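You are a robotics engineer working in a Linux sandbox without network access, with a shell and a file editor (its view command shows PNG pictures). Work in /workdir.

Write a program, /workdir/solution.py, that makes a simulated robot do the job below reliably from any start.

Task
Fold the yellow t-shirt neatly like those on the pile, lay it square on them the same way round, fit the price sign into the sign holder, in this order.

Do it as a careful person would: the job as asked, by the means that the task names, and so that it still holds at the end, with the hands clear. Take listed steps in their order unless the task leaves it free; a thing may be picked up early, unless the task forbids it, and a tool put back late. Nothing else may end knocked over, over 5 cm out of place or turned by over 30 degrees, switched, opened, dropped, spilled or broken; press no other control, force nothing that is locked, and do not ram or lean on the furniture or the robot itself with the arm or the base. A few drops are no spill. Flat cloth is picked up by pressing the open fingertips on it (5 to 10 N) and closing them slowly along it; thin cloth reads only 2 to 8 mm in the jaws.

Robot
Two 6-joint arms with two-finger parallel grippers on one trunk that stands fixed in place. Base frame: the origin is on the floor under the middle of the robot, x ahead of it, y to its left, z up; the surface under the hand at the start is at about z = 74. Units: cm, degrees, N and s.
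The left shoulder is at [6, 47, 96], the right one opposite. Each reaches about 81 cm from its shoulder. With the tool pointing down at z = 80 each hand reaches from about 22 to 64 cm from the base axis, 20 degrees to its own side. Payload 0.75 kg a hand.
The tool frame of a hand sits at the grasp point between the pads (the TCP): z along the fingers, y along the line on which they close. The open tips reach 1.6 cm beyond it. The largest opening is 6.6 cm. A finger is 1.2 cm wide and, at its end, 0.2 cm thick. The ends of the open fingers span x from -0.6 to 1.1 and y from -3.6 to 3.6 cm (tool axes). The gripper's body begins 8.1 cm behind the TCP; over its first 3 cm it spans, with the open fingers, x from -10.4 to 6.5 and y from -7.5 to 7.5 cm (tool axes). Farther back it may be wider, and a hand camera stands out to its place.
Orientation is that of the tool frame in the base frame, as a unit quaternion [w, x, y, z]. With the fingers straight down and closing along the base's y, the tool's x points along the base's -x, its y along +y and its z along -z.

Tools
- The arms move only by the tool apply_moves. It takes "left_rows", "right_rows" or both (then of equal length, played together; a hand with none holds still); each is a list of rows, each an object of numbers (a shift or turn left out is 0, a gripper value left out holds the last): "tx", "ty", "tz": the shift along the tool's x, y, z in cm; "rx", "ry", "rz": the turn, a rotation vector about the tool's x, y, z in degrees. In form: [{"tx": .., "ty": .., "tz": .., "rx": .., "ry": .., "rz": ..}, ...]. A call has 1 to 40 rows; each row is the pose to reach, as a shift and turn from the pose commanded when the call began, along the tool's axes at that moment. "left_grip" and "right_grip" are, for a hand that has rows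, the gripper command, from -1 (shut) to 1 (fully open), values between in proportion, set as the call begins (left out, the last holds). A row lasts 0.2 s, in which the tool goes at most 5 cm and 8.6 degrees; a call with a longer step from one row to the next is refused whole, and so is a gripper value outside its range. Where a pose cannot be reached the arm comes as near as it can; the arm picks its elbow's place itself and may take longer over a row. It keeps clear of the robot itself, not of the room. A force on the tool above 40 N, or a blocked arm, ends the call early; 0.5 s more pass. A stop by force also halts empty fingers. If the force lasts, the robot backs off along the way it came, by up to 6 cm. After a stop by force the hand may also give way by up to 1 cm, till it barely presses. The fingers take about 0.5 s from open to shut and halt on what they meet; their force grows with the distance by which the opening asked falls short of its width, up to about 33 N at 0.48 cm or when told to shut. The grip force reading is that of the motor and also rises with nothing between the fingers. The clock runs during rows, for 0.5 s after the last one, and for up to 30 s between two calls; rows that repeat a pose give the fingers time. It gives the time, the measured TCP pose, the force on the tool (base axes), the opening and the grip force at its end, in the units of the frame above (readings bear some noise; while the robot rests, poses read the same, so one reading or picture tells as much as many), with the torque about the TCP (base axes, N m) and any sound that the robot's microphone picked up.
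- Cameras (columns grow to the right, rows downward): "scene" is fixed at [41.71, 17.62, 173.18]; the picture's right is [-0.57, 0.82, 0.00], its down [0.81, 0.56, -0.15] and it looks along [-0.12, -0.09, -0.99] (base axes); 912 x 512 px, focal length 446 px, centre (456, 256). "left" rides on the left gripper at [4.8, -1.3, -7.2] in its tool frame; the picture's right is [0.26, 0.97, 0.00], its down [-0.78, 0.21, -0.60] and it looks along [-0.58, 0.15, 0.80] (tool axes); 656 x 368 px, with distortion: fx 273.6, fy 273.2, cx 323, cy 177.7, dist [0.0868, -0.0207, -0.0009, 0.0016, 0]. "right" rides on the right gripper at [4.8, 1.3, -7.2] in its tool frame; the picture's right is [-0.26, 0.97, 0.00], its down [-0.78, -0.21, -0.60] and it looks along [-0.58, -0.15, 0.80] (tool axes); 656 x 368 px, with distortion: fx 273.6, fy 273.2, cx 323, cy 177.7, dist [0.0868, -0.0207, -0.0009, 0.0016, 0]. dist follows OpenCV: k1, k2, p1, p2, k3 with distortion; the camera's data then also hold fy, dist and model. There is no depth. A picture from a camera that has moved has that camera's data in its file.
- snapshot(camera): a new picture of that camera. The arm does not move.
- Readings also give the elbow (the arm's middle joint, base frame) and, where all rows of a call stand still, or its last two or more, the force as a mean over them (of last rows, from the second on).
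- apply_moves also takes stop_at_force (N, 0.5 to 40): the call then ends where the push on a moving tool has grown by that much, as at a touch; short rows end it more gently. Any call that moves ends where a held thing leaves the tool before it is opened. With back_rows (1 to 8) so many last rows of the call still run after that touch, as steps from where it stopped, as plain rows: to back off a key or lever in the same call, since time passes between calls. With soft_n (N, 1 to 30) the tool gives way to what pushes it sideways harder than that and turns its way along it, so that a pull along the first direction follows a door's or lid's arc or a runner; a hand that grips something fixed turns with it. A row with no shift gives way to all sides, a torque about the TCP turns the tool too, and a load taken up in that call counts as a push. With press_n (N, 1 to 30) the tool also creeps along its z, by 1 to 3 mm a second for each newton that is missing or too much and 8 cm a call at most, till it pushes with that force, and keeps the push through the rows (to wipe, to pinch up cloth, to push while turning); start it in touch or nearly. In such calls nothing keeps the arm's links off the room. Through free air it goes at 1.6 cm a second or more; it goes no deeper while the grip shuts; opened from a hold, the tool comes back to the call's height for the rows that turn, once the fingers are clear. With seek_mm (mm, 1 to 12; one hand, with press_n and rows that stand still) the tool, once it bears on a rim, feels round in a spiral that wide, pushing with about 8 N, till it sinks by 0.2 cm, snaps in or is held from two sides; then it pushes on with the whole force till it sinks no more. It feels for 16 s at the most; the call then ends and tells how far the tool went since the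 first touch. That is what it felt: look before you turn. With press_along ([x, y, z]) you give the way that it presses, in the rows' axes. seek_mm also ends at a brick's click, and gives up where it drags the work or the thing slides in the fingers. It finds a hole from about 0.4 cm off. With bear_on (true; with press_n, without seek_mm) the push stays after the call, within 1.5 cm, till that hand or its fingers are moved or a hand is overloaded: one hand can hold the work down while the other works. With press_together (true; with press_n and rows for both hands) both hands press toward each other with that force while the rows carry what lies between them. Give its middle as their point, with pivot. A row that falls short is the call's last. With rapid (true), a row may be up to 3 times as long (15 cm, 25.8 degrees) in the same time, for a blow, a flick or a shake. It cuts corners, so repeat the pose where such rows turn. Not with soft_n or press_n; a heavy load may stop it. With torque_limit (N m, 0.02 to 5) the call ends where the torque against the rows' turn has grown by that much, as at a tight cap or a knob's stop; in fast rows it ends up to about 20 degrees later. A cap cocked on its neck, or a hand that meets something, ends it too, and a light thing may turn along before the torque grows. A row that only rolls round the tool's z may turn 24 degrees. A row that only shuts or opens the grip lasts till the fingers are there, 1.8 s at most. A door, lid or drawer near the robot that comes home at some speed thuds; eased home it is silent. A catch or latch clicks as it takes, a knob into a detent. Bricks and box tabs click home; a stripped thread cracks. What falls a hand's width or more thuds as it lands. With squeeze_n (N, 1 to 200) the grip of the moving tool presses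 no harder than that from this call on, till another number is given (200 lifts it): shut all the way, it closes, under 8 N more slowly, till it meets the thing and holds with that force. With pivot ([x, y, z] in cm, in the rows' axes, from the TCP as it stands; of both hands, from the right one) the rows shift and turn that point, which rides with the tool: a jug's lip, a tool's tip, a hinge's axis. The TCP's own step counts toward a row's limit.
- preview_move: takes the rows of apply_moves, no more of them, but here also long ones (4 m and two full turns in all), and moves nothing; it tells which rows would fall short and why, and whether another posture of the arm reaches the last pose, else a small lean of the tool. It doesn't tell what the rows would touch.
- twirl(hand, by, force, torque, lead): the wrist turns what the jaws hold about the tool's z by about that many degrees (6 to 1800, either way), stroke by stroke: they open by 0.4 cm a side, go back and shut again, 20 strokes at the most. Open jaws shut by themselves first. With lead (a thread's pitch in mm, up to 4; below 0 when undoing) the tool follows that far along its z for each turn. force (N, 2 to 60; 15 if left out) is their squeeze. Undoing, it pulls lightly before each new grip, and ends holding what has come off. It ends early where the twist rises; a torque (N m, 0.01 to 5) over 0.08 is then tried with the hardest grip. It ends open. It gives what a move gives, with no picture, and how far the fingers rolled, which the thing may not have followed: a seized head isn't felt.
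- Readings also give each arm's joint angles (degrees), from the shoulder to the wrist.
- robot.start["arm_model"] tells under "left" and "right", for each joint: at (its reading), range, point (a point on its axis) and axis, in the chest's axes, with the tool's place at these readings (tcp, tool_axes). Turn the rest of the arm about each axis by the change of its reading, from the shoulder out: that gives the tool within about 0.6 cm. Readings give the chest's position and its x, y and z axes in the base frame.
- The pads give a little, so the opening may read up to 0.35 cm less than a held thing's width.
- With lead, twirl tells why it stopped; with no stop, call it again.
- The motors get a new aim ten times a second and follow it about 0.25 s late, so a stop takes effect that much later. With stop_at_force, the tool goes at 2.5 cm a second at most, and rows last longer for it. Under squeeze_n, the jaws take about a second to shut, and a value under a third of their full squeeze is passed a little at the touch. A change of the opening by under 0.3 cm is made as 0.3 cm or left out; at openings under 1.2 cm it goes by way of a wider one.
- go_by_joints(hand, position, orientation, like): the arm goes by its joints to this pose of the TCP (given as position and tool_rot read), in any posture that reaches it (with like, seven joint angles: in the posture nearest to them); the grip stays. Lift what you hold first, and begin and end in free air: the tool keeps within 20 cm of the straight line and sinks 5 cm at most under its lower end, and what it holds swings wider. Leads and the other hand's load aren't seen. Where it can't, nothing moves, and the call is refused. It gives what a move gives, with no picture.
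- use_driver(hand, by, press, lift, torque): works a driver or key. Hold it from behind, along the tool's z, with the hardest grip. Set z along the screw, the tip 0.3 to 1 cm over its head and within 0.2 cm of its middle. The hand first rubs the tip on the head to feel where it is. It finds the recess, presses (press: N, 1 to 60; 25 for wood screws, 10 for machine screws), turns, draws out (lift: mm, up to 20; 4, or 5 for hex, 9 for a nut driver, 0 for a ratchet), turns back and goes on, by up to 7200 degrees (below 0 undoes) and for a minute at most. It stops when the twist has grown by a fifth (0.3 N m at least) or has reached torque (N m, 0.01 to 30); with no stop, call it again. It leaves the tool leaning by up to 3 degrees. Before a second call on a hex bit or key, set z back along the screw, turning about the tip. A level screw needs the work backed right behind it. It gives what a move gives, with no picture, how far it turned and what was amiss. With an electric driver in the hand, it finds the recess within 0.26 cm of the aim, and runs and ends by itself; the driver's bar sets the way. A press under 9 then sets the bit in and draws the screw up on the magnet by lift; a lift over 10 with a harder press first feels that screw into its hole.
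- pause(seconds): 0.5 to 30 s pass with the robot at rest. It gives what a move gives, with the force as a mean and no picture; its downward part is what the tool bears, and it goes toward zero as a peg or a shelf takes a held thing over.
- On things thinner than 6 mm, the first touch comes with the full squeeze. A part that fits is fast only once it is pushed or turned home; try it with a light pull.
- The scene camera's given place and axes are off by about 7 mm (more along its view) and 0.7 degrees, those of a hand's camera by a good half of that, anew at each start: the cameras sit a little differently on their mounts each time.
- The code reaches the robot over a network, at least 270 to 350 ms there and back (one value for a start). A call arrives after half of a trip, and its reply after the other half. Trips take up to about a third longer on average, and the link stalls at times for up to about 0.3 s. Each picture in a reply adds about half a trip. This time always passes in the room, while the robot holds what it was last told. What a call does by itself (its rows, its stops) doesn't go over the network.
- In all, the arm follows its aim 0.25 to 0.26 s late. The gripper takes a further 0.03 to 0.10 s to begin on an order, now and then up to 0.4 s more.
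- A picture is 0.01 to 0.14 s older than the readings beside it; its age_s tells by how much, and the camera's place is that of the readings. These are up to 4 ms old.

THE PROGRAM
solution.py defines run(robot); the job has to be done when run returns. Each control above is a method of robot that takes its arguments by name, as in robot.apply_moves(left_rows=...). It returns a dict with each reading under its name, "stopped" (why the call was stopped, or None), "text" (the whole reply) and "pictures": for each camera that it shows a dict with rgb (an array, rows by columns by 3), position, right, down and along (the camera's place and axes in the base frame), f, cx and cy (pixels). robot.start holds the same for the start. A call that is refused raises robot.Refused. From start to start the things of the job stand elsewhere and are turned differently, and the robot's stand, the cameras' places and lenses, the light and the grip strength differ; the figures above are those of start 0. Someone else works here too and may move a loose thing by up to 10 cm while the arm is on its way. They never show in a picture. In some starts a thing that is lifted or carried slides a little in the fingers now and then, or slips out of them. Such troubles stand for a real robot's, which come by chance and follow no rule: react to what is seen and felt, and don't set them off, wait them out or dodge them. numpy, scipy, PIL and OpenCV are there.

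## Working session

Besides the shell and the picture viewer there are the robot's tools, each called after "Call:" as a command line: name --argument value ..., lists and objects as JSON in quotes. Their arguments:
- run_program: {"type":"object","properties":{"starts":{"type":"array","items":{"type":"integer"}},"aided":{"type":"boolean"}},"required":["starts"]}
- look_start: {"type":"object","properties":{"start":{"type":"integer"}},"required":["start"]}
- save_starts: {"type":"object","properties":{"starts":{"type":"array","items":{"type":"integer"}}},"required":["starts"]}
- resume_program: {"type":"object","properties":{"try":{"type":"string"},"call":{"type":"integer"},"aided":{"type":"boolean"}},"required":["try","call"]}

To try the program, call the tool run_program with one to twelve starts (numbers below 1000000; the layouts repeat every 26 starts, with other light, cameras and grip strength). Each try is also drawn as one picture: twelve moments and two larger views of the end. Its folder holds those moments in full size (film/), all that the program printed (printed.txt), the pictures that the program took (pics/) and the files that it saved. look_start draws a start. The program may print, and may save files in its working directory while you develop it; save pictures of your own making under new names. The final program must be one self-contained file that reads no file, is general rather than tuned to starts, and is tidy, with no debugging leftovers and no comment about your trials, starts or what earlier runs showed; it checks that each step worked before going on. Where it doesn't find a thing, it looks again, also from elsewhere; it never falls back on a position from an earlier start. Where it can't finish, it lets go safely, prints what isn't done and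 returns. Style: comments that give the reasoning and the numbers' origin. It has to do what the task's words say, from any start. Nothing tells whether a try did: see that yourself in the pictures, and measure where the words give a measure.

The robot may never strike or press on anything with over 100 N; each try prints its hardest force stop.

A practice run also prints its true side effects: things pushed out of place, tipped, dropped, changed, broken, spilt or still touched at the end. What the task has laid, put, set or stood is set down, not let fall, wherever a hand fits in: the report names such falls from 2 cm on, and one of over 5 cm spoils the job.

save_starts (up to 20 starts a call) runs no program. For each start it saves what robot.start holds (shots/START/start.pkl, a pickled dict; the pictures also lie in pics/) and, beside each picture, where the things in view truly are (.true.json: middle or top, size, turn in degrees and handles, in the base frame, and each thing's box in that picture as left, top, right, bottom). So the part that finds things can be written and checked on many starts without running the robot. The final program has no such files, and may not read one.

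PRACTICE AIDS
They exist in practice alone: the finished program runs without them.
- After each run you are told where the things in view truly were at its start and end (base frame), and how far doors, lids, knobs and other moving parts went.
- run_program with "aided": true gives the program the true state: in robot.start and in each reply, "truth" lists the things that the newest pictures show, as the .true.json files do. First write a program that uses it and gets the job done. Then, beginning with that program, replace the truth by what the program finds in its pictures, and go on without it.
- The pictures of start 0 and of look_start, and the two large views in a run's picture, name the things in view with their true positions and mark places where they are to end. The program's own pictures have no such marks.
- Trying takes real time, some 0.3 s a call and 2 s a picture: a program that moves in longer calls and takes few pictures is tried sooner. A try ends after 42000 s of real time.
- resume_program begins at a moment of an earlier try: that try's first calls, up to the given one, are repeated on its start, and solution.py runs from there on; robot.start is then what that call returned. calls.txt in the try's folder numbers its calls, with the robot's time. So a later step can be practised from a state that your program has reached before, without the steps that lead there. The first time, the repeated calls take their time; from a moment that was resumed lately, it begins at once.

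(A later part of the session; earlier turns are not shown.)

View /workdir/view/a.jpg

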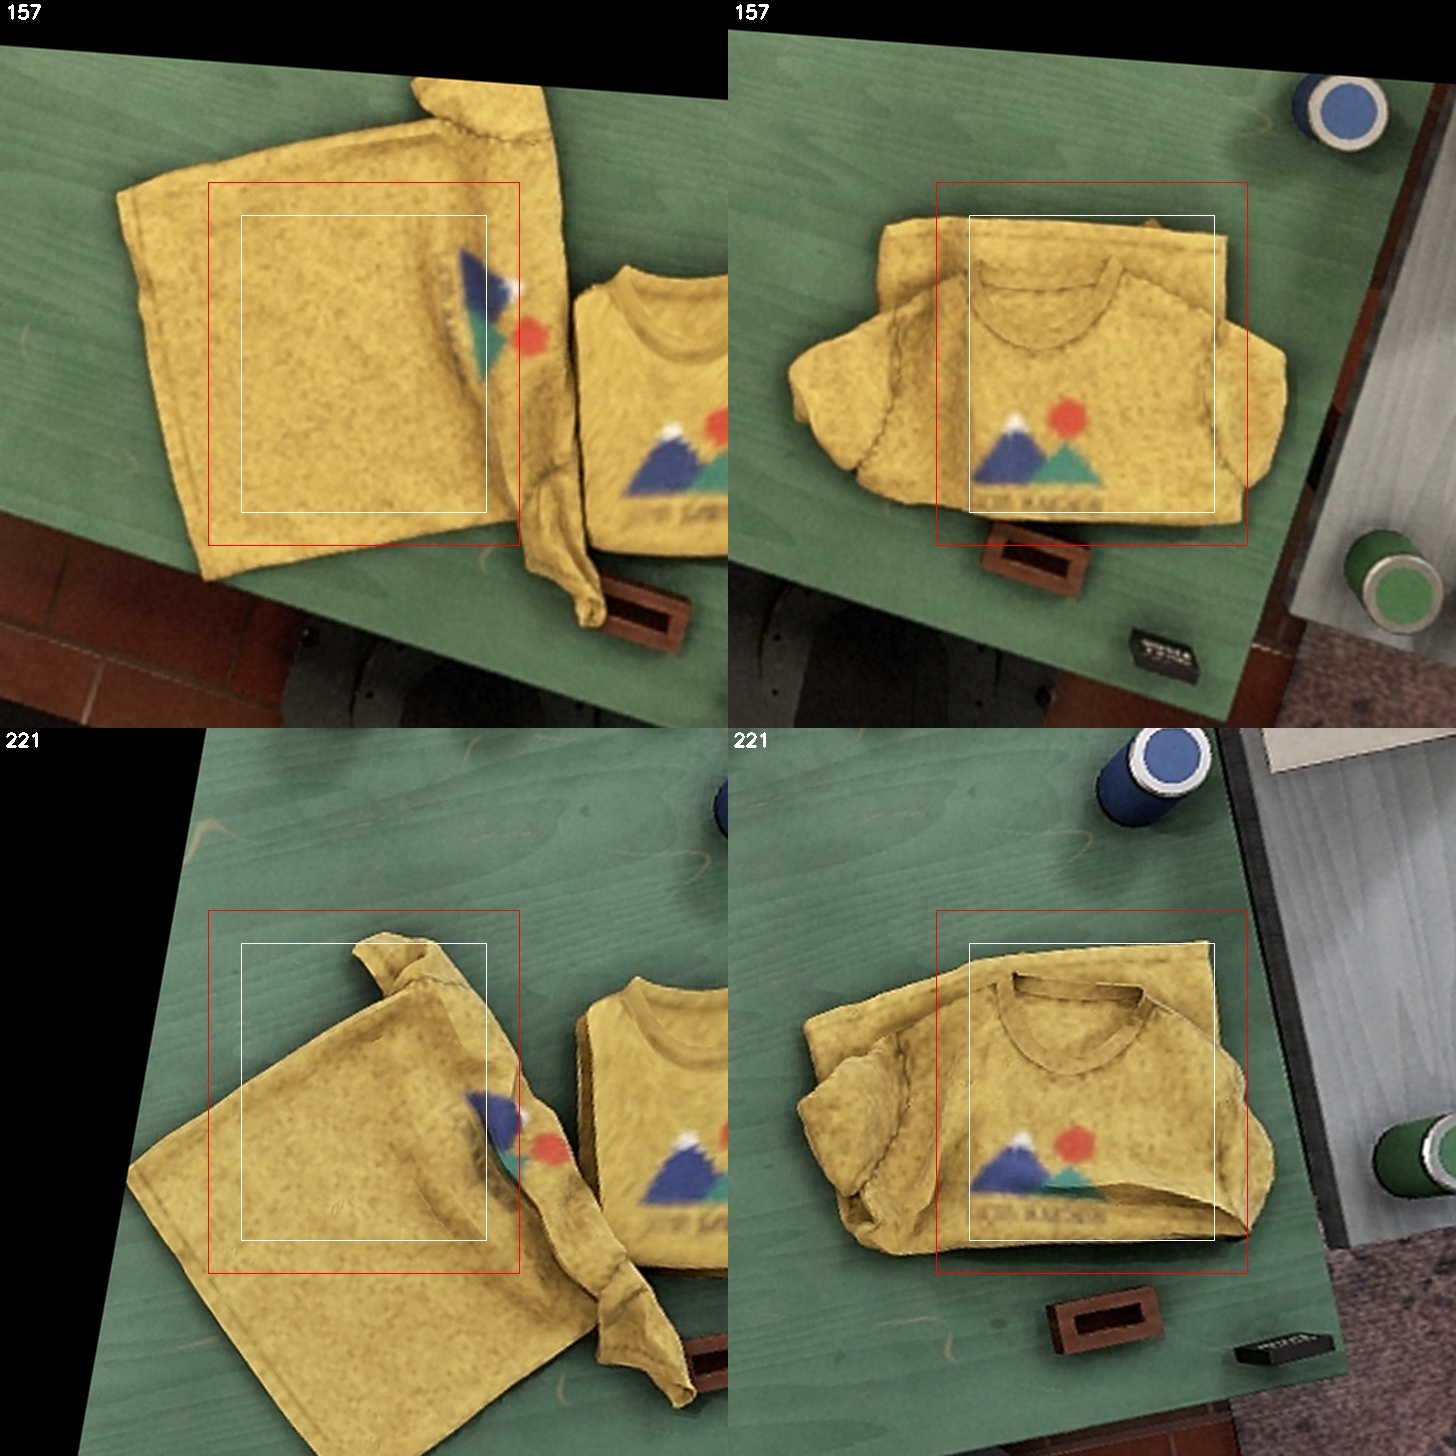

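```bash
cd /workdir; wc -l src/p*.py solution.py; cat final.sh; cat src/p1.py
```

```text
   119 src/p1.py
   296 src/p2.py
   471 src/p3.py
   242 src/p4.py
   568 src/p5.py
   224 src/p6.py
  1881 solution.py
  3801 total
#!/bin/sh
cd /workdir; cat src/p1.py src/p2.py src/p3.py src/p4.py src/p5.py src/p6.py | grep -v '#DEV' > ${1:-solution.py}
"""Fold the yellow t-shirt, lay it on the pile, then fit the price sign into its holder.

Units are cm, degrees and N, in the base frame. A "heading" is an angle about the vertical,
0 being straight ahead.
"""
import copy
from typing import NamedTuple

import cv2
import numpy as np
from scipy import ndimage
from scipy.optimize import least_squares, minimize
from scipy.spatial.transform import Rotation as Rot

TABLE = 74.0
HANDS = ("left", "right")
SHOULDER = {"left": np.array([6.0, 47.0, 96.0]), "right": np.array([6.0, -47.0, 96.0])}
UP = np.array([0.0, 0.0, 1.0])
TIP = 1.6                       # the fingertips' reach beyond the TCP
HELD = 0.08                     # cloth in the jaws reads 0.12 cm or more, empty jaws 0.05 at most

# Sizes of the things, as measured on them.
PILE_LONG, PILE_WIDE, PILE_TOP = 22.9, 18.9, 78.2
STACK_TOP = 81.5                # with the folded shirt on it
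SIGN_WIDE, SIGN_THICK, SIGN_HIGH = 5.0, 1.2, 5.0
HOLDER_LONG, HOLDER_WIDE, HOLDER_TOP = 8.0, 4.15, 76.0
SLOT_FLOOR = 74.6
MAY_STAY = (3.6, 22.0)          # a pile moved and turned by less is safely within 5 cm and 30 degrees

# The shirt is doubled across first, on the pile. Both long folds then come from one move: it hangs
# from its right crease and is laid on the pile again with a turn of direction at the left crease.
HALF = 22.2                     # from the hem to the pinches that leave the hem level with the shoulders
NECK = 21.8                     # from the cross fold to the neck then
SEAM = 14.1                     # from the middle to the pinches at the side seams, 1.8 cm inside them
SLEEVE = 22.3                   # from the middle to the pinches at the sleeves' ends
SPREAD_FROM = (-1.0, -2.5)      # the hands' line, about the hem: it lands that much ahead and to the left
CREASE = 8.1                    # from the middle to the long folds, which bulge by 1 cm more
NEAR_PINCH, FAR_PINCH = 2.4, 19.8   # from the cross fold to the left and the right hand's pinch
TRAIL = 25.5                    # the doubled shirt is laid over this way, so that it trails flat
DOUBLED = (-11.2, CREASE - 4.7)  # its fold's middle on the pile: both pinches have the pile under them


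class Trouble(Exception):
    """A step did not work; the message says what was seen or felt."""


class Slip(Trouble):
    """The shirt has left the fingers."""


# ---------------------------------------------------------------- geometry

def vec(*values):
    return np.array(values, float)


def at(point, z):
    """The point moved to height z."""
    return vec(point[0], point[1], z)


def unit(v):
    return v / np.linalg.norm(v)


def way(heading):
    angle = np.radians(heading)
    return np.stack([np.cos(angle), np.sin(angle), 0 * angle], -1)


def heading_of(v):
    return np.degrees(np.arctan2(v[..., 1], v[..., 0]))


def wrap(angle):
    return (angle + 180) % 360 - 180


def nearest_turn(angle, target, period=180):
    """The angle, plus whole periods, that is nearest to the target."""
    return angle + period * round((target - angle) / period)


def ramp(x, zero, one):
    return np.clip((x - zero) / (one - zero), 0, 1)


def combinations(*ranges):
    return np.stack(np.meshgrid(*ranges, indexing="ij"), -1).reshape(-1, len(ranges)).astype(float)


class Place:
    """A point on the table with a heading: the frame in which a flat thing is described."""

    def __init__(self, origin, heading):
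        self.origin, self.heading = at(origin, 0), float(heading)
        self.ahead, self.left = way(heading), way(heading + 90)

    def __call__(self, ahead, left=0.0, z=0.0):
        return self.origin + self.ahead * ahead + self.left * left + UP * z

    def to_base(self, points):
        return self.origin + points @ np.array([self.ahead, self.left, UP])

    def to_own(self, points):
        return (points - self.origin) @ np.array([self.ahead, self.left, UP]).T

    def gap(self, other):
        """How far another place is from this one, and by how much it is turned."""
        return np.linalg.norm(other.origin - self.origin), abs(wrap(other.heading - self.heading))

    def near(self, other, cm, degrees):
        return bool(np.all(np.array(self.gap(other)) <= (cm, degrees)))

    def outside(self, points, long, wide):
        """How far points lie outside a rectangle about the origin; negative within it."""
        own = np.abs(self.to_own(points))
        return np.maximum(own[..., 0] - long / 2, own[..., 1] - wide / 2)
```

```bash
cd /workdir; sed -n 1,420p src/p5.py
```

```text
# ---------------------------------------------------------------- the job

SIDES = {"left": 1, "right": -1}


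class Grip(NamedTuple):
    """A pinch of cloth: where, the hand's heading, the jaws' opening, the shift for another try,
    the least tilt of the hand, its roll, which lowers the finger on its right, and how thick
    a good hold reads at least."""
    spot: np.ndarray
    heading: float
    jaws: float
    shift: np.ndarray
    tilt: float = 0.0
    roll: float = 0.0
    thick: float = HELD


class Job:
    def __init__(self, robot):
        self.robot, self.arms = robot, Arms(robot)
        self.camera_error = ()
        self.mounts = {hand: np.zeros(3) for hand in HANDS}      # the hand cameras' errors
        self.room = self.home = self.last_view = None
        self.heap_moved = False
        self.taken_at = {}          # for each hand that holds something, the pose it took it in

    # ------------------------------------------------------------ looking

    def picture(self, camera):
        return self.robot.snapshot(camera=camera)["pictures"][camera]

    def scene(self):
        return View(self.picture("scene"), *self.camera_error)

    def hand_view(self, hand):
        picture = self.picture(hand)
        (read, read_turn), (true, true_turn) = self.arms.reading(hand), self.arms.pose(hand)
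        turn, lens = true_turn * read_turn.inv(), np.array(picture["position"]) - read
        return View(picture, true + turn.apply(lens) + true_turn.apply(self.mounts[hand]) - read - lens, turn)

    def views(self, *spots):
        """The scene with the hands out of it; then, if more is asked for, each spot from a hand."""
        self.arms.park()
        self.last_view = self.scene()
        yield self.last_view
        for spot in spots:
            hand = min(HANDS, key=lambda hand: distance(hand, spot))
            # The camera sees past the fingers best some 20 cm ahead of a hand held this high.
            out = way(bearing(hand, spot)) * max(distance(hand, spot) - 20, 24)
            self.arms.go(hand, radial(hand, at(SHOULDER[hand] + out, 112), 10), jaws=6.6, hold=2)
            view = self.hand_view(hand)
            self.arms.park()
            yield view

    def search(self, finder, *spots):
        return next((found for found in map(finder, self.views(*spots)) if found is not None), None)

    def find(self, what, finder, *spots):
        found = self.search(finder, *spots)
        if found is None:
            raise Trouble(f"the {what} is not to be seen")
        return found

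    def disturbed(self):
        """Whether there now is cloth where the last look showed bare table: someone has moved it."""
        bare = ndimage.binary_erosion(Chart.of(self.last_view, "table", TABLE) > 0.5, iterations=3)
        view = self.scene()
        # The darkest sides of the arms may take on any hue.
        area = np.sum(bare & (Chart.of(view, "cloth", TABLE) > 0.5) & (Chart.of(view, "light", TABLE) > -0.5)) * Chart.STEP ** 2
        log('DISTURBED', area)  #DEV
        return area > 12

    def calibrate(self):
        """Show the shut fingertips to the scene camera, to make arms and camera agree."""
        arms, picture = self.arms, self.picture("scene")
        empty, sightings = View(picture), []
        # Wrists bent down and up by turns, which tells the forearm's error from the waist's.
        for count, (z, dx, dy, least) in enumerate([(104, 8, 10, 30), (104, -4, 10, 30), (94, -4, 10, 85), (94, 8, 10, 85),
                                                    (98, 2, 14, 85), (108, 2, 7, 60)]):
            if count >= 4 and all(sum(seen[0] == hand for seen in sightings) >= 3 for hand in HANDS):
                break
            axis = empty.axes[2]
            middle = np.clip(empty.position + axis * (z - empty.position[2]) / axis[2], (36, -6, z), (46, 12, z))
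            poses = {}
            for hand, side in SIDES.items():
                point = middle + vec(dx, dy * side, 0)
                # Seen from less than 60 degrees off its length, the gripper hides its fingertips.
                tilts = [tilt for tilt in range(least, 90, 5)
                         if aim(bearing(hand, point), tilt).apply(UP) @ unit(point - empty.position) < 0.5]
                poses[hand] = leaned(hand, point, aim(bearing(hand, point), min(tilts, default=90)))
            arms.move({hand: [pose] for hand, pose in poses.items()}, dict.fromkeys(HANDS, 0), hold=2)
            view = self.scene()
            for hand in HANDS:
                point, turn = arms.reading(hand)
                tip = point + TIP * turn.apply(UP)
                offset = fingertip_offset(view, empty, tip, turn.apply(UP))
                if offset is not None:
                    sightings.append((hand, (point, turn), view.project(tip + offset)))
        self.camera_error, errors = fit_errors(picture, sightings)
        log('CAL', len(sightings), self.camera_error[0], self.camera_error[1].as_rotvec(degrees=True), *errors.values())  #DEV
        for hand in HANDS:
            arms.set_errors(hand, errors[hand])

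    def calibrate_hand_camera(self, hand, *spots):
        """Show a hand's camera its own open fingers, with the table behind them."""
        for spot in spots:
            self.arms.go(hand, radial(hand, at(spot, 93)), jaws=6.6, hold=2)
            error = mount_error(View(self.picture(hand)), *self.arms.reading(hand))
            if error is not None:
                self.mounts[hand] = error
                return

    def survey(self):
        """Find the holder, the sign and the pile, and map the table."""
        self.arms.park()
        self.calibrate()
        ahead = [vec(x, y, 0) for x in (40, 60) for y in (-15, 15)]
        holder = self.find("sign holder", find_holder, *ahead)
        sign = self.find("sign", lambda view: find_sign(view, holder), holder(-10), holder(-10, -12), holder(10))
        self.home = self.find("pile", find_pile, *ahead[::-1])
        self.room = Room(self.last_view, holder, sign, self.home)
        self.calibrate_hand_camera("right", holder(-8, -3), holder(-14, -8), holder(0, 0), holder(-14, 0))
        log('SURVEY', holder, sign, self.home, 'edge', self.room.edge)  #DEV

    def check_things(self):
        """Note where pile and sign are in the last view, in case someone has moved them."""
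        room, view = self.room, self.last_view
        room.sign, pile = find_sign(view, room.holder) or room.sign, find_pile(view, room.pile)
        if pile and not pile.near(room.pile, 1.5, 8):
            log('PILE MOVED', room.pile, pile)  #DEV
            self.home = Place(self.home.origin + pile.origin - room.pile.origin,
                              self.home.heading + pile.heading - room.pile.heading)
            room.pile = pile

    def hover(self, points):
        """Bring the hands over these points. False if things were moved since the last look."""
        self.arms.move({hand: [radial(hand, at(point, 93))] for hand, point in points.items()})
        return not self.disturbed()

    def look_again(self):
        next(self.views())
        self.check_things()

    # ------------------------------------------------------------ the pile

    def drag(self, hand, start, shift, turn, jaws):
        """Press the open fingertips on something and draw it along by friction, turning it."""
        arms, heading = self.arms, bearing(hand, start + shift / 2)
        shift = shift + 0.6 * unit(shift)         # the soft arm ends about that short
        steps = [(start + shift * share, heading + turn * (share - 0.5)) for share in np.linspace(0, 1, 7)]
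        tilt = next((tilt for tilt in range(10, 47, 3) if all(posture(hand, *touching(*step, tilt))[0] > 1 for step in steps)), 47)
        poses = [touching(*step, tilt) for step in steps]
        arms.touch_down({hand: poses[0]}, {hand: jaws})
        arms.press(hand, 8)
        off = arms.aimed[hand][0] - poses[0][0]
        arms.go(hand, *[(point + off, rotation) for point, rotation in poses[1:]], step=1, hold=1, **arms.pressing(hand, 8))
        arms.lift([hand], 8)

    def bring_pile(self):
        """Draw the pile to where both hands reach it."""
        room = self.room
        for count in range(5):
            _, stroke = room.plan(self.home)
            log('PLAN', _, stroke)  #DEV
            if stroke is None:
                return
            if self.hover({stroke.hand: stroke.start}):
                self.drag(stroke.hand, at(stroke.start, PILE_TOP), stroke.shift, stroke.pile.heading - room.pile.heading, 6.6)
                room.pile = self.find("pile", lambda view: find_pile(view, stroke.pile), stroke.pile.origin)
                log('PILE want', stroke.pile, 'got', room.pile, room.lay_cost(room.pile.origin, room.pile.heading))  #DEV
                if room.lay_cost(room.pile.origin, room.pile.heading) < 2.5 + 1.5 * count and room.return_cost(self.home) < 10:
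                    return
            else:
                self.look_again()
        # At this cost the hands fall short by 3 cm.
        if room.lay_cost(room.pile.origin, room.pile.heading) > 35:
            raise Trouble("the pile does not come within reach")

    def push_pile(self):
        """Push the pile homeward by its lowest shirt; pressing on top would only shift the new one."""
        arms, room = self.arms, self.room
        if self.home.near(room.pile, *MAY_STAY) or room.push_home(self.home) is None:
            return
        rim = room.pile.to_base(Likeness.POINTS)
        stack = self.find("pile", lambda view: Likeness(view, room.pile) if view.sees(rim).mean() > 0.55 else None, room.pile.origin)
        for _ in range(8):
            stroke = None if self.home.near(room.pile, *MAY_STAY) else room.push_home(self.home)
            if stroke is None:
                break
            log('PUSH', stroke)  #DEV
            hand, along = stroke.hand, unit(stroke.shift)
            length = np.linalg.norm(stroke.shift) + 0.5      # the soft arm ends about that short
            points = [at(stroke.start + along * s, TABLE + 1.3) for s in (*np.linspace(-RUN_UP, length, 5), length - 2.5)]
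            poses = [touching(point, *level(hand, point, stroke.heading, 25)) for point in points]
            if self.hover({hand: points[0]}):
                arms.go(hand, leaned(hand, poses[0][0] + UP * 9, poses[0][1]), jaws=0)
                arms.go(hand, (poses[0][0] + UP * 7 - at(arms.lag(hand), 0), poses[0][1]))
                arms.go(hand, (arms.aimed[hand][0] - UP * 7, poses[0][1]), step=2)
                lag = arms.lag(hand)
                arms.go(hand, *[(point - lag, turn) for point, turn in poses], step=1)
                arms.lift([hand], 10)
            room.pile = self.find("pile", lambda view: stack.find(view, stroke.pile), stroke.pile.origin)
            log('PILE want', stroke.pile, 'got', room.pile, 'home', self.home)  #DEV

    def return_pile(self):
        self.push_pile()
        if not self.home.near(self.room.pile, 4.5, 28):
            raise Trouble("the pile cannot be pushed home")

    # ------------------------------------------------------------ the shirt

    def find_shirt(self):
        """The points that the loose shirt covers, from a view that shows all of it."""
        def whole(view):
            cloth = loose_cloth(view, self.room.pile)
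            return cloth if cloth is not None and whole_in_view(view, cloth) else None

        self.look_again()
        part = loose_cloth(self.last_view, self.room.pile)
        if part is not None and whole_in_view(self.last_view, part):
            return part
        spots = [] if part is None else [part.mean(0)]
        return self.find("shirt", whole, *spots, vec(52, 35, 0), vec(42, 22, 0), vec(60, 20, 0))

    def slide_heap(self, middle, spots, goal):
        """Slide the heap by its top till the right sleeve's spot is at the goal, the other left of it."""
        arms = self.arms
        turn = Rot.from_euler("z", wrap(80 - heading_of(spots["left"] - spots["right"])), degrees=True)
        point, lean = radial("left", at(middle, TABLE + 2.6))
        arms.go("left", (point + UP * 6, lean), (point, lean), jaws=6.6, step=3)
        arms.set_jaws({"left": 0})
        end = leaned("left", at(goal + turn.apply(middle - spots["right"]), TABLE + 3.5), turn * aim(bearing("left", point)))
        for _ in range(3):                        # the loose folds give, which the robot reports as a loss
            if arms.go("left", end, step=3):
                break
        arms.set_jaws({"left": 4.3})
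        arms.lift(["left"], 14)

    def tow(self, spot, goal):
        """Draw a sleeve's end over the table with the left hand."""
        self.pinch({"left": Grip(spot, bearing("left", spot), 4, -1.2 * way(bearing("left", spot)))})
        turn = self.arms.aimed["left"][1]
        self.carry({"left": [leaned("left", at(point, TABLE + 3.5), turn) for point in (spot, goal)]}, step=2)
        self.release(["left"], 3)

    def place_heap(self, pile):
        """Get the heap clear of a pile at that place, and both sleeves' ends within reach. Gives these."""
        for count in range(5):
            cloth = self.find_shirt()
            # As first found, the right cuff stands open, and its top seems to stick out farthest.
            room, (right, left) = self.room.with_things(pile=pile), sleeve_ends(cloth, 0 if self.heap_moved else -25)
            # A fold of the heap lies on the left sleeve, from 2 cm behind its end on.
            ends = Place(left, heading_of(left - right) - 90)
            spots = {"right": right + 1.5 * ends.left, "left": ends(0.5, -1.2)}
            spare, goal = min(room.pinch_room(hand, spot) for hand, spot in spots.items()), room.heap_place()
            miss = np.linalg.norm(spots["right"] - goal)
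            log('HEAP', len(cloth) / 16, cloth.mean(0), *spots.values(), spare, room.to_pile(cloth).min(), goal)  #DEV
            spots = self.cheat(spots, cloth)  #DEV
            if (spare > -0.7 * count and room.to_pile(cloth).min() > -count) or miss < 2:
                return spots
            if self.heap_moved and room.pinch_room("left", spots["right"]) > -2 and miss < 16:
                if self.hover({"left": spots["right"]}):
                    self.tow(spots["right"], goal)
            elif self.hover({"left": cloth.mean(0)}):
                self.slide_heap(cloth.mean(0), spots, goal)
                self.heap_moved = True
        raise Trouble("the shirt's sleeves do not come within reach")

    def pinch(self, grips):
        """Press the open fingertips on the cloth and shut them along it, hand after hand.
        Gives the headings that the hands came to have."""
        arms, headings = self.arms, {}
        for count in range(4):
            poses = {}
            for hand, grip in grips.items():
                spot = at(grip.spot, self.room.height(grip.spot) + 0.3)
                headings[hand], tilt = level(hand, spot, grip.heading, grip.tilt)
                poses[hand] = swung(touching(spot, headings[hand], tilt), spot, way(headings[hand]), grip.roll)
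            arms.touch_down(poses, {hand: grip.jaws for hand, grip in grips.items()})
            for hand in grips:
                arms.press(hand, 6)
                arms.set_jaws({hand: 1.3}, **arms.pressing(hand, 6))
                self.shut_on_cloth(hand)
            self.taken_at.update(poses)
            # After a miss the fingers try again close by, opened wider. In the end a thin hold has to do.
            grips = {hand: grip._replace(spot=grip.spot + grip.shift, jaws=min(grip.jaws + 0.7, 6.6))
                     for hand, grip in grips.items() if arms.opening(hand) < (grip.thick if count < 2 else HELD)}
            if not grips:
                return headings
            arms.set_jaws({hand: grip.jaws for hand, grip in grips.items()})
        raise Trouble("the fingers get no hold of the cloth")

    def shut_on_cloth(self, hand):
        """Jaws that meet cloth slowly halt at a few newtons; eased and shut anew, they grip fully."""
        arms = self.arms
        point, turn = arms.aimed[hand]
        arms.play({hand: [(point - 0.3 * UP, turn)]}, {hand: 0})
        out = [(arms.opening(hand), arms.reply[hand + "_grip_force"])]  #DEV
        for ease in (0.1, 0.1, 0.3):
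            if arms.reply[hand + "_grip_force"] > 14:
                break
            arms.set_jaws({hand: arms.opening(hand) + ease})
            arms.set_jaws({hand: 0})
            out.append((arms.opening(hand), arms.reply[hand + "_grip_force"]))  #DEV
        log('GRIP', hand, out)  #DEV

    def check_hold(self, hands=HANDS):
        if any(self.arms.opening(hand) < HELD for hand in hands):
            raise Slip("the shirt slipped from the fingers")

    def carry(self, routes, **options):
        """Move the hands with the cloth in them."""
        self.arms.move(routes, stops=1, **options)
        self.check_hold(routes)
        # The soft arms trail by up to 5 cm.
        if any(np.linalg.norm(self.arms.pose(hand)[0] - poses[-1][0]) > 7 for hand, poses in routes.items()):
            raise Trouble("the arms do not get through with the shirt")

    def lead(self, stages, pose):
        """Carry cloth through stages, each a point for each hand's fingertips. What a hand misses
        at one stage is made up for at the next, so that both keep level with each other."""
        arms, extra = self.arms, dict.fromkeys(HANDS, 0)
        for stage in stages:
            self.carry({hand: [pose(hand, point + extra[hand])] for hand, point in stage.items()}, step=2.5)
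            extra = {hand: np.clip(extra[hand] + point - arms.tip(hand), -3.5, 3.5) for hand, point in stage.items()}
            log('   miss', *[arms.tip(hand) - point for hand, point in stage.items()])  #DEV
            self.peek()  #DEV

    def release(self, hands, jaws):
        self.arms.set_jaws(dict.fromkeys(hands, jaws))
        self.arms.lift(hands, 9, step=3)
        self.taken_at.clear()

    def leave_fold(self, outward):
        """Let go of a fold so that the open fingers stroke it flat as they leave it."""
        arms = self.arms
        arms.set_jaws(dict.fromkeys(HANDS, 2.5))
        arms.move({hand: [leaned(hand, point + 3.5 * outward + 0.9 * UP, turn, 0)] for hand, (point, turn) in arms.aimed.items()}, step=1.5)
        self.release(HANDS, 2.5)

    def let_go(self):
        """Put whatever is held back where it was taken, and clear the hands."""
        arms = self.arms
        held = {hand: pose for hand, pose in self.taken_at.items()
                if arms.opening(hand) > HELD and arms.reply[hand + "_grip_force"] > 2}
        if held:
            arms.move({hand: [leaned(hand, at(point, max(arms.pose(hand)[0][2], point[2] + 5)), turn)]
                       for hand, (point, turn) in held.items()}, step=3)
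            arms.move({hand: [(point + UP, turn)] for hand, (point, turn) in held.items()}, step=2, stop_at_force=15)
            self.release(list(held), 6.6)
        arms.park()

    def lift_heap(self):
        """Take the heap by both sleeves' ends, and draw them out of it."""
        for _ in range(4):
            spots = self.place_heap(self.room.pile)
            if self.hover(spots):
                break
        across = unit(spots["left"] - spots["right"])
        self.pinch({hand: Grip(spots[hand], heading_of(across), 4, -0.7 * side * across) for hand, side in SIDES.items()})
        # The heap's bulk lies on the shoulders, and would wrap round them if they were lifted
        # straight up. Drawn ahead, low and taut, they come out from under it. The right hand has
        # to clear the pile.
        line = Place(spots["left"], -12)
        span = np.linalg.norm(spots["left"] - spots["right"])
        self.carry({"left": [carrying("left", line(ahead, 0, z), 15) for ahead, z in ((1, 79), (8, 82), (18, 88), (18, 96))],
                    "right": [carrying("right", line(ahead, -width, z), 15)
                              for ahead, width, z in ((1, span, 87), (8, span / 2 + 18, 89), (18, 42, 91), (18, 43, 96))]}, step=3)

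    def lift_sleeves(self, hem):
        """Take the shirt up again by its sleeves, where they were laid. Gives half the hands' span."""
        room, spots = self.room, {}
        for hand, side in SIDES.items():
            sleeve = hem.to_base(combinations(np.arange(23, 35, 0.5), SPREAD_FROM[1] + side * np.arange(14, SLEEVE - 0.5, 0.5), [TABLE]))

            def end(view):
                # Well within the cloth, as far out as there is room for a pinch, and near the hands' line.
                solid = np.all([view.sample("cloth", sleeve + way(heading)) > 0.5 for heading in range(0, 360, 60)], 0)
                points = sleeve[solid & (room.pinch_room(hand, sleeve) > -2)]
                own = hem.to_own(points)
                return points[(side * own[:, 1] - 0.2 * np.abs(own[:, 0] - 28.5)).argmax()] if len(points) > 8 else None

            spots[hand] = self.find(f"shirt's {hand} sleeve", end, sleeve.mean(0))
        log('SLEEVES', *[hem.to_own(spot) for spot in spots.values()])  #DEV
        self.hover(spots)
        self.pinch({hand: Grip(spots[hand], hem.heading + 90, 4, -0.7 * side * hem.left) for hand, side in SIDES.items()})
        self.carry({hand: [carrying(hand, at(spot, 96), 15)] for hand, spot in spots.items()}, step=3)
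        return np.linalg.norm(spots["left"] - spots["right"]) / 2

    def shake_out(self, hem, half_span):
        """Shake the shirt out as it hangs by its sleeves, and lay it down face up, its hem there."""
        arms, room, middle = self.arms, self.room, Place(hem(*SPREAD_FROM), hem.heading)

        def routes(*path):
            points = {hand: [middle(ahead, half_span * side, z) for ahead, z in path] for hand, side in SIDES.items()}
            return {hand: [carrying(hand, at(point, max(point[2], room.height(point, 3) + 4)), 15) for point in points[hand]]
                    for hand in HANDS}

        self.carry(routes((12, 117)))
        arms.play(routes(*[(ahead, 117) for ahead in (16, 18, 14, 9, 6, 10, 15, 18, 14, 10, 7, 5, 4, 3)]), rapid=True)
        self.carry(routes((0, 115)), hold=5)
        # The hem hangs 26 to 33 cm under the hands. It has to land early in either case, for cloth
        # that is still slack at the end falls back over the chest in a roll.
        self.carry(routes((-3, 109), (-1.5, 106), (1.5, 99.5), (9, 94), (26, 83), (29.5, 80)), step=3)
        self.release(HANDS, 4)

    def over_seams(self, line):
        """Bring the hands over the side seams of the shirt that should lie at about that line.
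        Gives the line as it is seen; None if the shirt doesn't lie flat."""
        for _ in range(5):
            line = self.search(lambda view: find_flat(view, line), line(-10))
            if line is None:
                break
            self.check_things()
            spots = {hand: line(0, SEAM * side) for hand, side in SIDES.items()}
            beyond = distance("right", spots["right"]) - 70
            if beyond > 2:
```

```bash
cd /workdir; sed -n 420,570p src/p5.py
```

```text
            if beyond > 2:
                shift = -line.left * (beyond + 1)
                if self.hover({"left": spots["right"]}):
                    self.tow(spots["right"], spots["right"] + shift)
                    line = Place(line.origin + shift, line.heading)
            elif self.hover(spots):
                return line
        return None

    def spread_and_double(self):
        """Spread the shirt out and double it. It is spread anew if it doesn't come to lie flat, and
        put back where it was taken if a hand loses it."""
        hem = None
        for count in range(6):
            try:
                if hem is None:
                    self.lift_heap()
                    _, place = self.room.flat_place()
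                    log('FLAT PLAN', place)  #DEV
                    self.shake_out(place, SLEEVE)
                    hem = place
                line = self.over_seams(Place(hem(HALF), hem.heading))
                # A hem that has slid ahead by 3 cm leaves the chest bunched, which is worth another try.
                if line and (count or hem.to_own(line.origin)[0] < HALF + 3):
                    return self.double(line)
                self.shake_out(hem, self.lift_sleeves(hem))
            except Slip:
                log('SLIP')  #DEV
                self.let_go()
        raise Trouble("the shirt does not lie spread out")

    def double(self, line):
        """Lift the shirt by its side seams, at that line across it, and lay it down doubled."""
        room = self.room
        # The left hand creeps ahead by 0.5 cm as it presses. Front and back together read 0.24 cm or
        # more; if it holds the front alone, the back sags and draws the left side into a pleat.
        headings = self.pinch({"left": Grip(line(-0.5, SEAM + 0.3), line.heading + 90, 3.5, -0.3 * line.ahead, thick=0.225),
                               "right": Grip(line(0, 0.3 - SEAM), line.heading + 90, 3.5, 0.4 * line.left, thick=0.16)})
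        fold = Place(room.pile(*DOUBLED), room.pile.heading)
        log('DOUBLED PLAN', fold, room.pile)  #DEV

        def pose(hand, point, place=fold):
            # The hands turn with the shirt, lest they curl its sides.
            return carrying(hand, point, 35, headings[hand] + place.heading - line.heading - bearing(hand, point))

        def stages(place, *path):
            # The left side comes down beside the pile.
            return [{hand: place(along, SEAM * side + 0.3, PILE_TOP + z - 2.5 * (hand == "left")) for hand, side in SIDES.items()}
                    for along, z in path]

        # Both halves must hang free, although a rising arm trails by 5 cm.
        self.carry({hand: [pose(hand, stage[hand], line) for stage in stages(line, (3, 11), (6, 34))] for hand in HANDS}, step=3.5)
        self.carry({hand: [pose(hand, point)] for hand, point in stages(fold, (TRAIL, 32))[0].items()}, step=3.5, hold=3)
        self.lead(stages(fold, (TRAIL, 26), (TRAIL, 20), (TRAIL - 6, 16), (12, 9.5), (5.5, 4), (3, 2.3), (0.8, 1.8)), pose)
        self.leave_fold(-fold.ahead)
        return fold

    def has_hem(self, fold):
        """Raise the right hand in an arc about the left one. If it holds the hem as well as the
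        shoulder, that draws the hem's left corner in, and bare table shows where it lay."""
        arms = self.arms
        point, turn = arms.aimed["right"]
        corner = fold.to_base(combinations(np.arange(17, 25, 0.25), np.arange(9, 20, 0.25), [TABLE]))
        corner = corner[self.last_view.sample("cloth", corner) > 0.5]
        self.carry({"right": [leaned("right", point + UP * z - fold.ahead * back, turn) for z, back in ((5, 0.5), (10, 2))]}, step=2.5)
        bared = np.sum(self.scene().sample("table", corner) > 0.5) / 16
        log('HEM', len(corner) / 16, bared, arms.opening("right"), arms.pose("right")[0] - point)  #DEV
        # Where the corner is out of view, the thickness tells: the shoulder alone reads 0.33 at most.
        if bared > 3 if len(corner) > 400 else arms.opening("right") > 0.35:
            return True
        self.carry({"right": [(point + UP * z - fold.ahead * back, turn) for z, back in ((4, 0.5), (0.6, 0))]}, step=2)
        return False

    def take_crease(self, fold):
        """Pinch the doubled shirt at both ends of its right crease. Gives how far along the pile
        each hand has to set its pinch down, and the hands' headings."""
        arms, pile = self.arms, self.room.pile
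        for _ in range(4):
            fold = self.search(lambda view: find_doubled(view, fold), fold(11))
            if fold is None:
                raise Trouble("the shirt does not lie neatly doubled")
            neck = Place(fold(NECK), fold.heading)
            neck = find_collar(self.last_view, neck, PILE_TOP + 1.4) or neck
            # The left hand's fingers would slide off the pile's end.
            inset = max(NEAR_PINCH, -9.7 - pile.to_own(fold.origin)[0])
            spots = {"right": neck(FAR_PINCH - NECK, -CREASE), "left": fold(inset, -CREASE)}
            if self.hover(spots):
                break
        # The jaws close across the crease, which forms it. Fingers that both rest on the top sheets
        # leave the hem behind; so the right hand is turned and rolled till one bears on the hem.
        # The other one keeps 1 cm clear of the collar, which it would drag along.
        far = Grip(spots["right"], fold.heading + 33, 5.4, -1.2 * fold.ahead, 35, 6)
        # A thin hold at the fold lets the lower half sag into a pleat.
        near = Grip(spots["left"], fold.heading - 15, 4, 0.6 * fold.ahead, 45, thick=0.235)
        headings = self.pinch({"right": far, "left": near})
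        spots = {hand: arms.tip(hand) for hand in HANDS}
        log('HELD AT', *[fold.to_own(self.arms.tip(hand)) for hand in HANDS], *[pile.to_own(self.arms.tip(hand)) for hand in HANDS], headings)  #DEV
        for ahead, left in ((0.5, -0.5), (-0.9, -1), (1.2, -0.8)):
            if self.has_hem(fold):
                break
            arms.set_jaws({"right": far.jaws})
            headings.update(self.pinch({"right": far._replace(spot=far.spot + ahead * fold.ahead + left * fold.left)}))
            spots["right"] = arms.tip("right")
        # The packet's ends are level with the pile's when the left pinch is 8.7 cm short of its middle.
        shift = np.clip(-8.7 - pile.to_own(spots["left"])[0], -1, 0.5)
        return {hand: pile.to_own(spot)[0] + shift for hand, spot in spots.items()}, headings

    def lay(self, along, headings):
        """Hang the doubled shirt from its right crease and lay it on the pile in a Z."""
        pile, near = self.room.pile, self.arms.tip("left")
        # A hand that twisted would pleat the cloth. Both only lean, away from each other; the left
        # one keeps the nearer to its arm's plane the more the arm is stretched, lest the forearm roll over.
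        aside = 6 + 30 * ramp(distance("left", near), 72, 60)
        leans = {"left": 50 * way(max(headings["left"] - 45, bearing("left", near) - aside) - 90),
                 "right": 35 * way(headings["right"] - 5 - 90)}

        def pose(hand, point):
            return leaned(hand, carrying(hand, point)[0], Rot.from_rotvec(leans[hand], degrees=True) * aim(headings[hand]))

        def stages(*path):
            # The fold's end hangs lower and farther right than the collar's. The left hand makes up
            # for that, which swings the lower edge toward it; so both hands keep ahead while high.
            extra = {"left": vec(1.6, 0.6, 1.0), "right": vec(1.6, 0, 0)}
            return [{hand: pile(*vec(along[hand], left, PILE_TOP + z) + extra[hand] * ramp(z, 2, 10.8)) for hand in HANDS}
                    for left, z in path]

        self.carry({hand: [pose(hand, at(self.arms.tip(hand), PILE_TOP + 13))] for hand in HANDS}, step=2.5, hold=1)
        self.carry({hand: [pose(hand, stage[hand]) for stage in stages((-1, 25), (-6.5, 38))] for hand in HANDS}, step=3.5, hold=2)
        # The left sleeve and flap go down leftward, and are drawn on a little, which smooths them.
        self.lead(stages((-6.5, 33), (-6.5, 27.5), (-1.5, 22.2), (3, 17.3), (7, 17.3), (11, 17.3), (10.6, 13.2))
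                  # The front goes back over them, while the right flap trails under it.
                  + stages((8, 12.3), (4, 10), (-3, 5), (-5.9, 2.9), (-5.9, 2.9)), pose)
        self.leave_fold(-pile.left)

    def fold_shirt(self):
        room = self.room
        cost, stroke = room.plan(self.home)
        # The sign is moved out of the way if that helps much, or at all when room is scarce.
        if room.with_things(sign=room.sign_aside()).plan(self.home)[0] < cost - (4 if cost < 20 else 0.5):
            self.stand_sign_aside(self.pick_sign())
            cost, stroke = room.plan(self.home)
        if stroke:
            self.place_heap(stroke.pile)
        self.bring_pile()
        self.lay(*self.take_crease(self.spread_and_double()))
        state(self, 'laid', room.pile)  #DEV
        self.inspect()  #DEV
        if not self.search(lambda view: packet_is_neat(view, room.pile) or None, room.pile.origin):
            raise Trouble("the shirt does not lie neatly folded and square on the pile")
```

```bash
cd /workdir; cat src/p6.py
```

```text
    # ------------------------------------------------------------ the sign

    def sign_grip(self, place):
        """The tool's turn for a sign at that place: in its plane, tipped just enough for the holder."""
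        holder = self.room.holder
        tilt = next((tilt for tilt in range(0, 45, 5) if posture("right", holder(0, 0, 85), aim(holder.heading, tilt))[0] > 1), 45)
        return aim(place.heading, tilt)

    def close_view(self, place):
        """The right hand's view of a place, from where its open fingers frame it."""
        turn = self.sign_grip(place)
        back = 2 + 3 * np.linalg.norm(turn.apply(UP)[:2])         # a tipped hand looks farther ahead
        point, turn = leaned("right", place(-back, 0, 84.5), turn, 0.5)
        if np.linalg.norm(self.arms.pose("right")[0] - point) > 25:
            self.arms.go("right", leaned("right", at(point, 95), turn))
        self.arms.go("right", leaned("right", point + UP * 3, turn), jaws=6.6)
        self.arms.settle("right", (point, turn), tries=2, step=2, hold=1)
        return self.hand_view("right")

    def straddle(self, place, floor):
        """Bring the open fingertips down on both sides of a sign that stands on that floor, to
        half its height. False if they meet something on the way."""
        arms, pose = self.arms, (place(0, 0, floor + SIGN_HIGH / 2 + TIP), self.sign_grip(place))
        arms.settle("right", (pose[0] + UP * 5, pose[1]), tries=2, step=2, jaws=4.5)
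        return arms.creep("right", pose, (3.3, 1.5, 0, 0), stop_at_force=18) and np.linalg.norm(pose[0] - arms.pose("right")[0]) < 1

    def shut_on_sign(self):
        self.arms.set_jaws({"right": 0})
        self.taken_at["right"] = self.arms.pose("right")

    def rise(self):
        """Draw the hand straight up, by just enough to clear the sign or the holder."""
        self.arms.creep("right", self.arms.pose("right"), (1.2, 1.6, 2.6, 4.2))

    def leave_sign(self):
        """Open the jaws a little, so that the sign comes to rest but can't topple. Then clear it."""
        arms = self.arms
        for more in (0.6, 2.5):
            arms.set_jaws({"right": arms.opening("right") + more})
        self.rise()
        arms.lift(["right"], 4)
        self.taken_at.clear()

    def holds_sign(self, width=SIGN_THICK):
        return abs(self.arms.opening("right") - width) < 0.45

    def find_sign_again(self):
        room = self.room
        room.sign = self.find("sign", lambda view: find_sign(view, room.holder), room.sign.origin, room.holder(-10), room.holder(10))
        log('SIGN', room.sign)  #DEV

    def take_sign(self, sign, floor):
        """Lift the sign that stands there. Gives the grip: its foot and turn in the tool's frame;
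        None if it isn't held."""
        if self.straddle(sign, floor):
            self.shut_on_sign()
            point, turn = self.arms.pose("right")
            upright = aim(heading_of(turn.apply([0, 1, 0])) - 90)
            foot = sign(0, 0, floor) - point
            foot -= upright.apply([0, 1, 0]) * (foot @ upright.apply([0, 1, 0]))     # the jaws centre it
            if self.holds_sign():
                self.rise()
            if self.holds_sign():
                return turn.inv().apply(foot), turn.inv() * upright
        self.leave_sign()
        return None

    def pick_sign(self):
        """Take the sign from the table by its top. Gives the grip."""
        room = self.room
        for _ in range(8):
            view = self.close_view(room.sign)
            sign, look = fit_closely(view, room.sign, SIGN_TOP_LOOK, FALLEN_SIGN_LOOK)
            if look is FALLEN_SIGN_LOOK:
                self.stand_sign_up(top_edge(view, sign))
            elif look is SIGN_TOP_LOOK:
                grip = self.take_sign(Place(sign.origin, nearest_turn(sign.heading, room.holder.heading)), TABLE)
                if grip:
                    return grip
            self.find_sign_again()
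        raise Trouble("the sign cannot be picked up")

    def stand_sign_up(self, lying):
        """Take the fallen sign across its width, and stand it aside with the hand tipped the other
        way. Where the arm has no room for that, the sign is laid there with its top toward the arm."""
        arms, room = self.arms, self.room
        goal, options = room.sign_aside(), []
        for tilt, roll in combinations(range(-30, 51, 5), (0, 180)):
            point, turn = touching(lying(1, 0, TABLE + 0.1), lying.heading + 180, tilt)
            point = point + UP * max(TABLE + 0.1 - point[2] + TIP * np.cos(np.radians(tilt)), 0)
            pick = (point, turn * Rot.from_euler("z", roll, degrees=True))
            foot, ease = lying(-SIGN_HIGH / 2, 0, TABLE + SIGN_THICK / 2) - point, room.ease(pick)
            for upright, yaw in combinations((0, 1), range(0, 360, 20)) if ease > 0 else ():
                change = Rot.from_euler("z", yaw, degrees=True) * Rot.from_rotvec(-90 * upright * lying.left, degrees=True)
                put = (goal(0, 0, TABLE + SIGN_THICK / 2 * (1 - upright)) - change.apply(foot), change * pick[1])
                spare, askew = min(ease, room.ease(put)), abs(wrap(lying.heading + yaw + 180 - bearing("right", goal.origin)))
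                if spare > 0:
                    options.append((min(spare, 1.5) + (3 if upright else -askew / 30) - change.magnitude() / 5, len(options), pick, put))
        if not options:
            raise Trouble("the fallen sign lies out of reach")
        pick, put = max(options)[2:]
        log('STAND UP', pick[0], pick[1].apply(UP), put[0], put[1].apply(UP))  #DEV
        arms.touch_down({"right": pick}, {"right": 6.6})
        self.shut_on_sign()
        # If the jaws tip the sign onto its side, the same move still brings its top up.
        if self.holds_sign(SIGN_WIDE) or self.holds_sign():
            arms.go("right", *[leaned("right", at(point, 84), turn, 0.5) for point, turn in (pick, put)], step=3)
            self.set_down(put)
            room.sign = goal
        else:
            self.release(["right"], 6.6)

    def set_down(self, pose):
        """Lower the sign till it rests on the table, with the hand in about this pose, and let go."""
        arms = self.arms
        arms.creep("right", pose, (3, 1.5, 0.5), stop_at_force=14)
        arms.press("right", 4)
        # A sign that has slid in the fingers lands early, by half its height at most.
        if arms.pose("right")[0][2] > pose[0][2] + SIGN_HIGH / 2:
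            raise Trouble("the arm cannot set the sign down")
        self.leave_sign()

    @staticmethod
    def sign_pose(place, z, grip):
        """The tool's pose that puts the held sign's foot at that place and height."""
        foot, upright = grip
        turn = aim(place.heading) * upright.inv()
        return at(place.origin, z) - turn.apply(foot), turn

    def stand_sign_aside(self, grip):
        """Stand the held sign on a free part of the table, and see that it stays."""
        place = self.room.sign_aside()
        self.arms.go("right", self.sign_pose(place, HOLDER_TOP + 4, grip), step=3)
        if self.holds_sign():
            self.set_down(self.sign_pose(place, TABLE, grip))
        self.room.sign = place
        self.find_sign_again()

    def insert_sign(self, slot, grip):
        """Lower the sign into the slot, feeling round for it if the sign lands on the rim.
        True if it has sunk in."""
        arms = self.arms

        def depth():
            point, turn = arms.pose("right")
            log('FOOT', point + turn.apply(grip[0]))  #DEV
            return HOLDER_TOP - (point + turn.apply(grip[0]))[2]

        arms.go("right", self.sign_pose(slot, HOLDER_TOP + 4, grip), step=3)
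        if not self.holds_sign():
            return False
        arms.creep("right", self.sign_pose(slot, HOLDER_TOP, grip), (2.5, 1.4, 0.6, 0.1, -0.3))
        arms.play({"right": [arms.aimed["right"]] * 10}, **arms.pressing("right", 3))
        if depth() < 1 and self.holds_sign():
            arms.play({"right": [arms.aimed["right"]] * 8}, seek_mm=5, **arms.pressing("right", 4))
        # The soft arm may be bent against the slot's side, and would spring back on letting go.
        arms.play({"right": [arms.aimed["right"]] * 8}, soft_n=1)
        return self.holds_sign() and depth() > 0.65

    def sign_is_home(self, slot):
        """Look at the sign in its holder, and right it between the jaws if it leans."""
        for _ in range(3):
            view = self.close_view(slot)
            slot, top = fit_closely(view, slot, HOLDER_LOOK)[0] or slot, fit_closely(view, slot, SEATED_SIGN_LOOK)[0]
            log('SEATED', top and slot.to_own(top.origin))  #DEV
            # Upright, its top is within 0.45 cm of the slot's middle. It is 0.6 cm or more off if
            # the sign has a corner caught on the rim, or leans sideways in the slot's play.
            if top and np.all(np.abs(slot.to_own(top.origin)[:2]) < (0.55, 0.5)):
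                return True
            if self.straddle(slot, SLOT_FLOOR):
                self.arms.set_jaws({"right": SIGN_THICK + 0.2})
            self.leave_sign()
        return False

    def fit_sign(self):
        room = self.room
        self.find_sign_again()
        # After a miss the aim is varied by what the look at the holder may be off.
        for count, offset in enumerate([(0, 0), (0, 0), (-0.3, 0.2), (0.3, -0.2), (-0.3, -0.2), (0.3, 0.2)]):
            slot = fit_closely(self.close_view(room.holder), room.holder, HOLDER_LOOK)[0] or room.holder
            grip = self.pick_sign()
            if self.insert_sign(Place(slot(*offset), slot.heading), grip):
                self.leave_sign()
                room.sign = slot
                if self.sign_is_home(slot):
                    return
                if count > 2:
                    raise Trouble("the sign looks askew in its holder")
                grip = self.take_sign(slot, SLOT_FLOOR)
            else:
                self.rise()
            if grip and self.holds_sign():
                self.stand_sign_aside(grip)
            else:
                self.find_sign_again()
        raise Trouble("the sign does not go into the slot")

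    # ------------------------------------------------------------ the whole

    def attempt(self, what, step):
        """Carry out a step and clear the hands. If it fails, say what is not done, and why."""
        try:
            step()
        except (Trouble, self.robot.Refused) as trouble:
            print(f"Not done: {what}; {trouble}.")
            log('TROUBLE', trouble)  #DEV
            return False
        finally:
            self.let_go()
        return True


def run(robot):
    job = Job(robot)
    if job.attempt("any part of the job", job.survey):
        # The pile goes back to its place, and the sign into its holder, even if the fold fails.
        done = [job.attempt("folding the t-shirt onto the pile", job.fold_shirt),
                job.attempt("pushing the pile back", job.push_pile),
                job.attempt("fitting the price sign", job.fit_sign),
                # The sign may have stood in the way of a push.
                job.attempt("leaving the pile in its place", job.return_pile)]
        if all(done):
            print("Done: the t-shirt lies folded on the pile, and the price sign is in its holder.")
```

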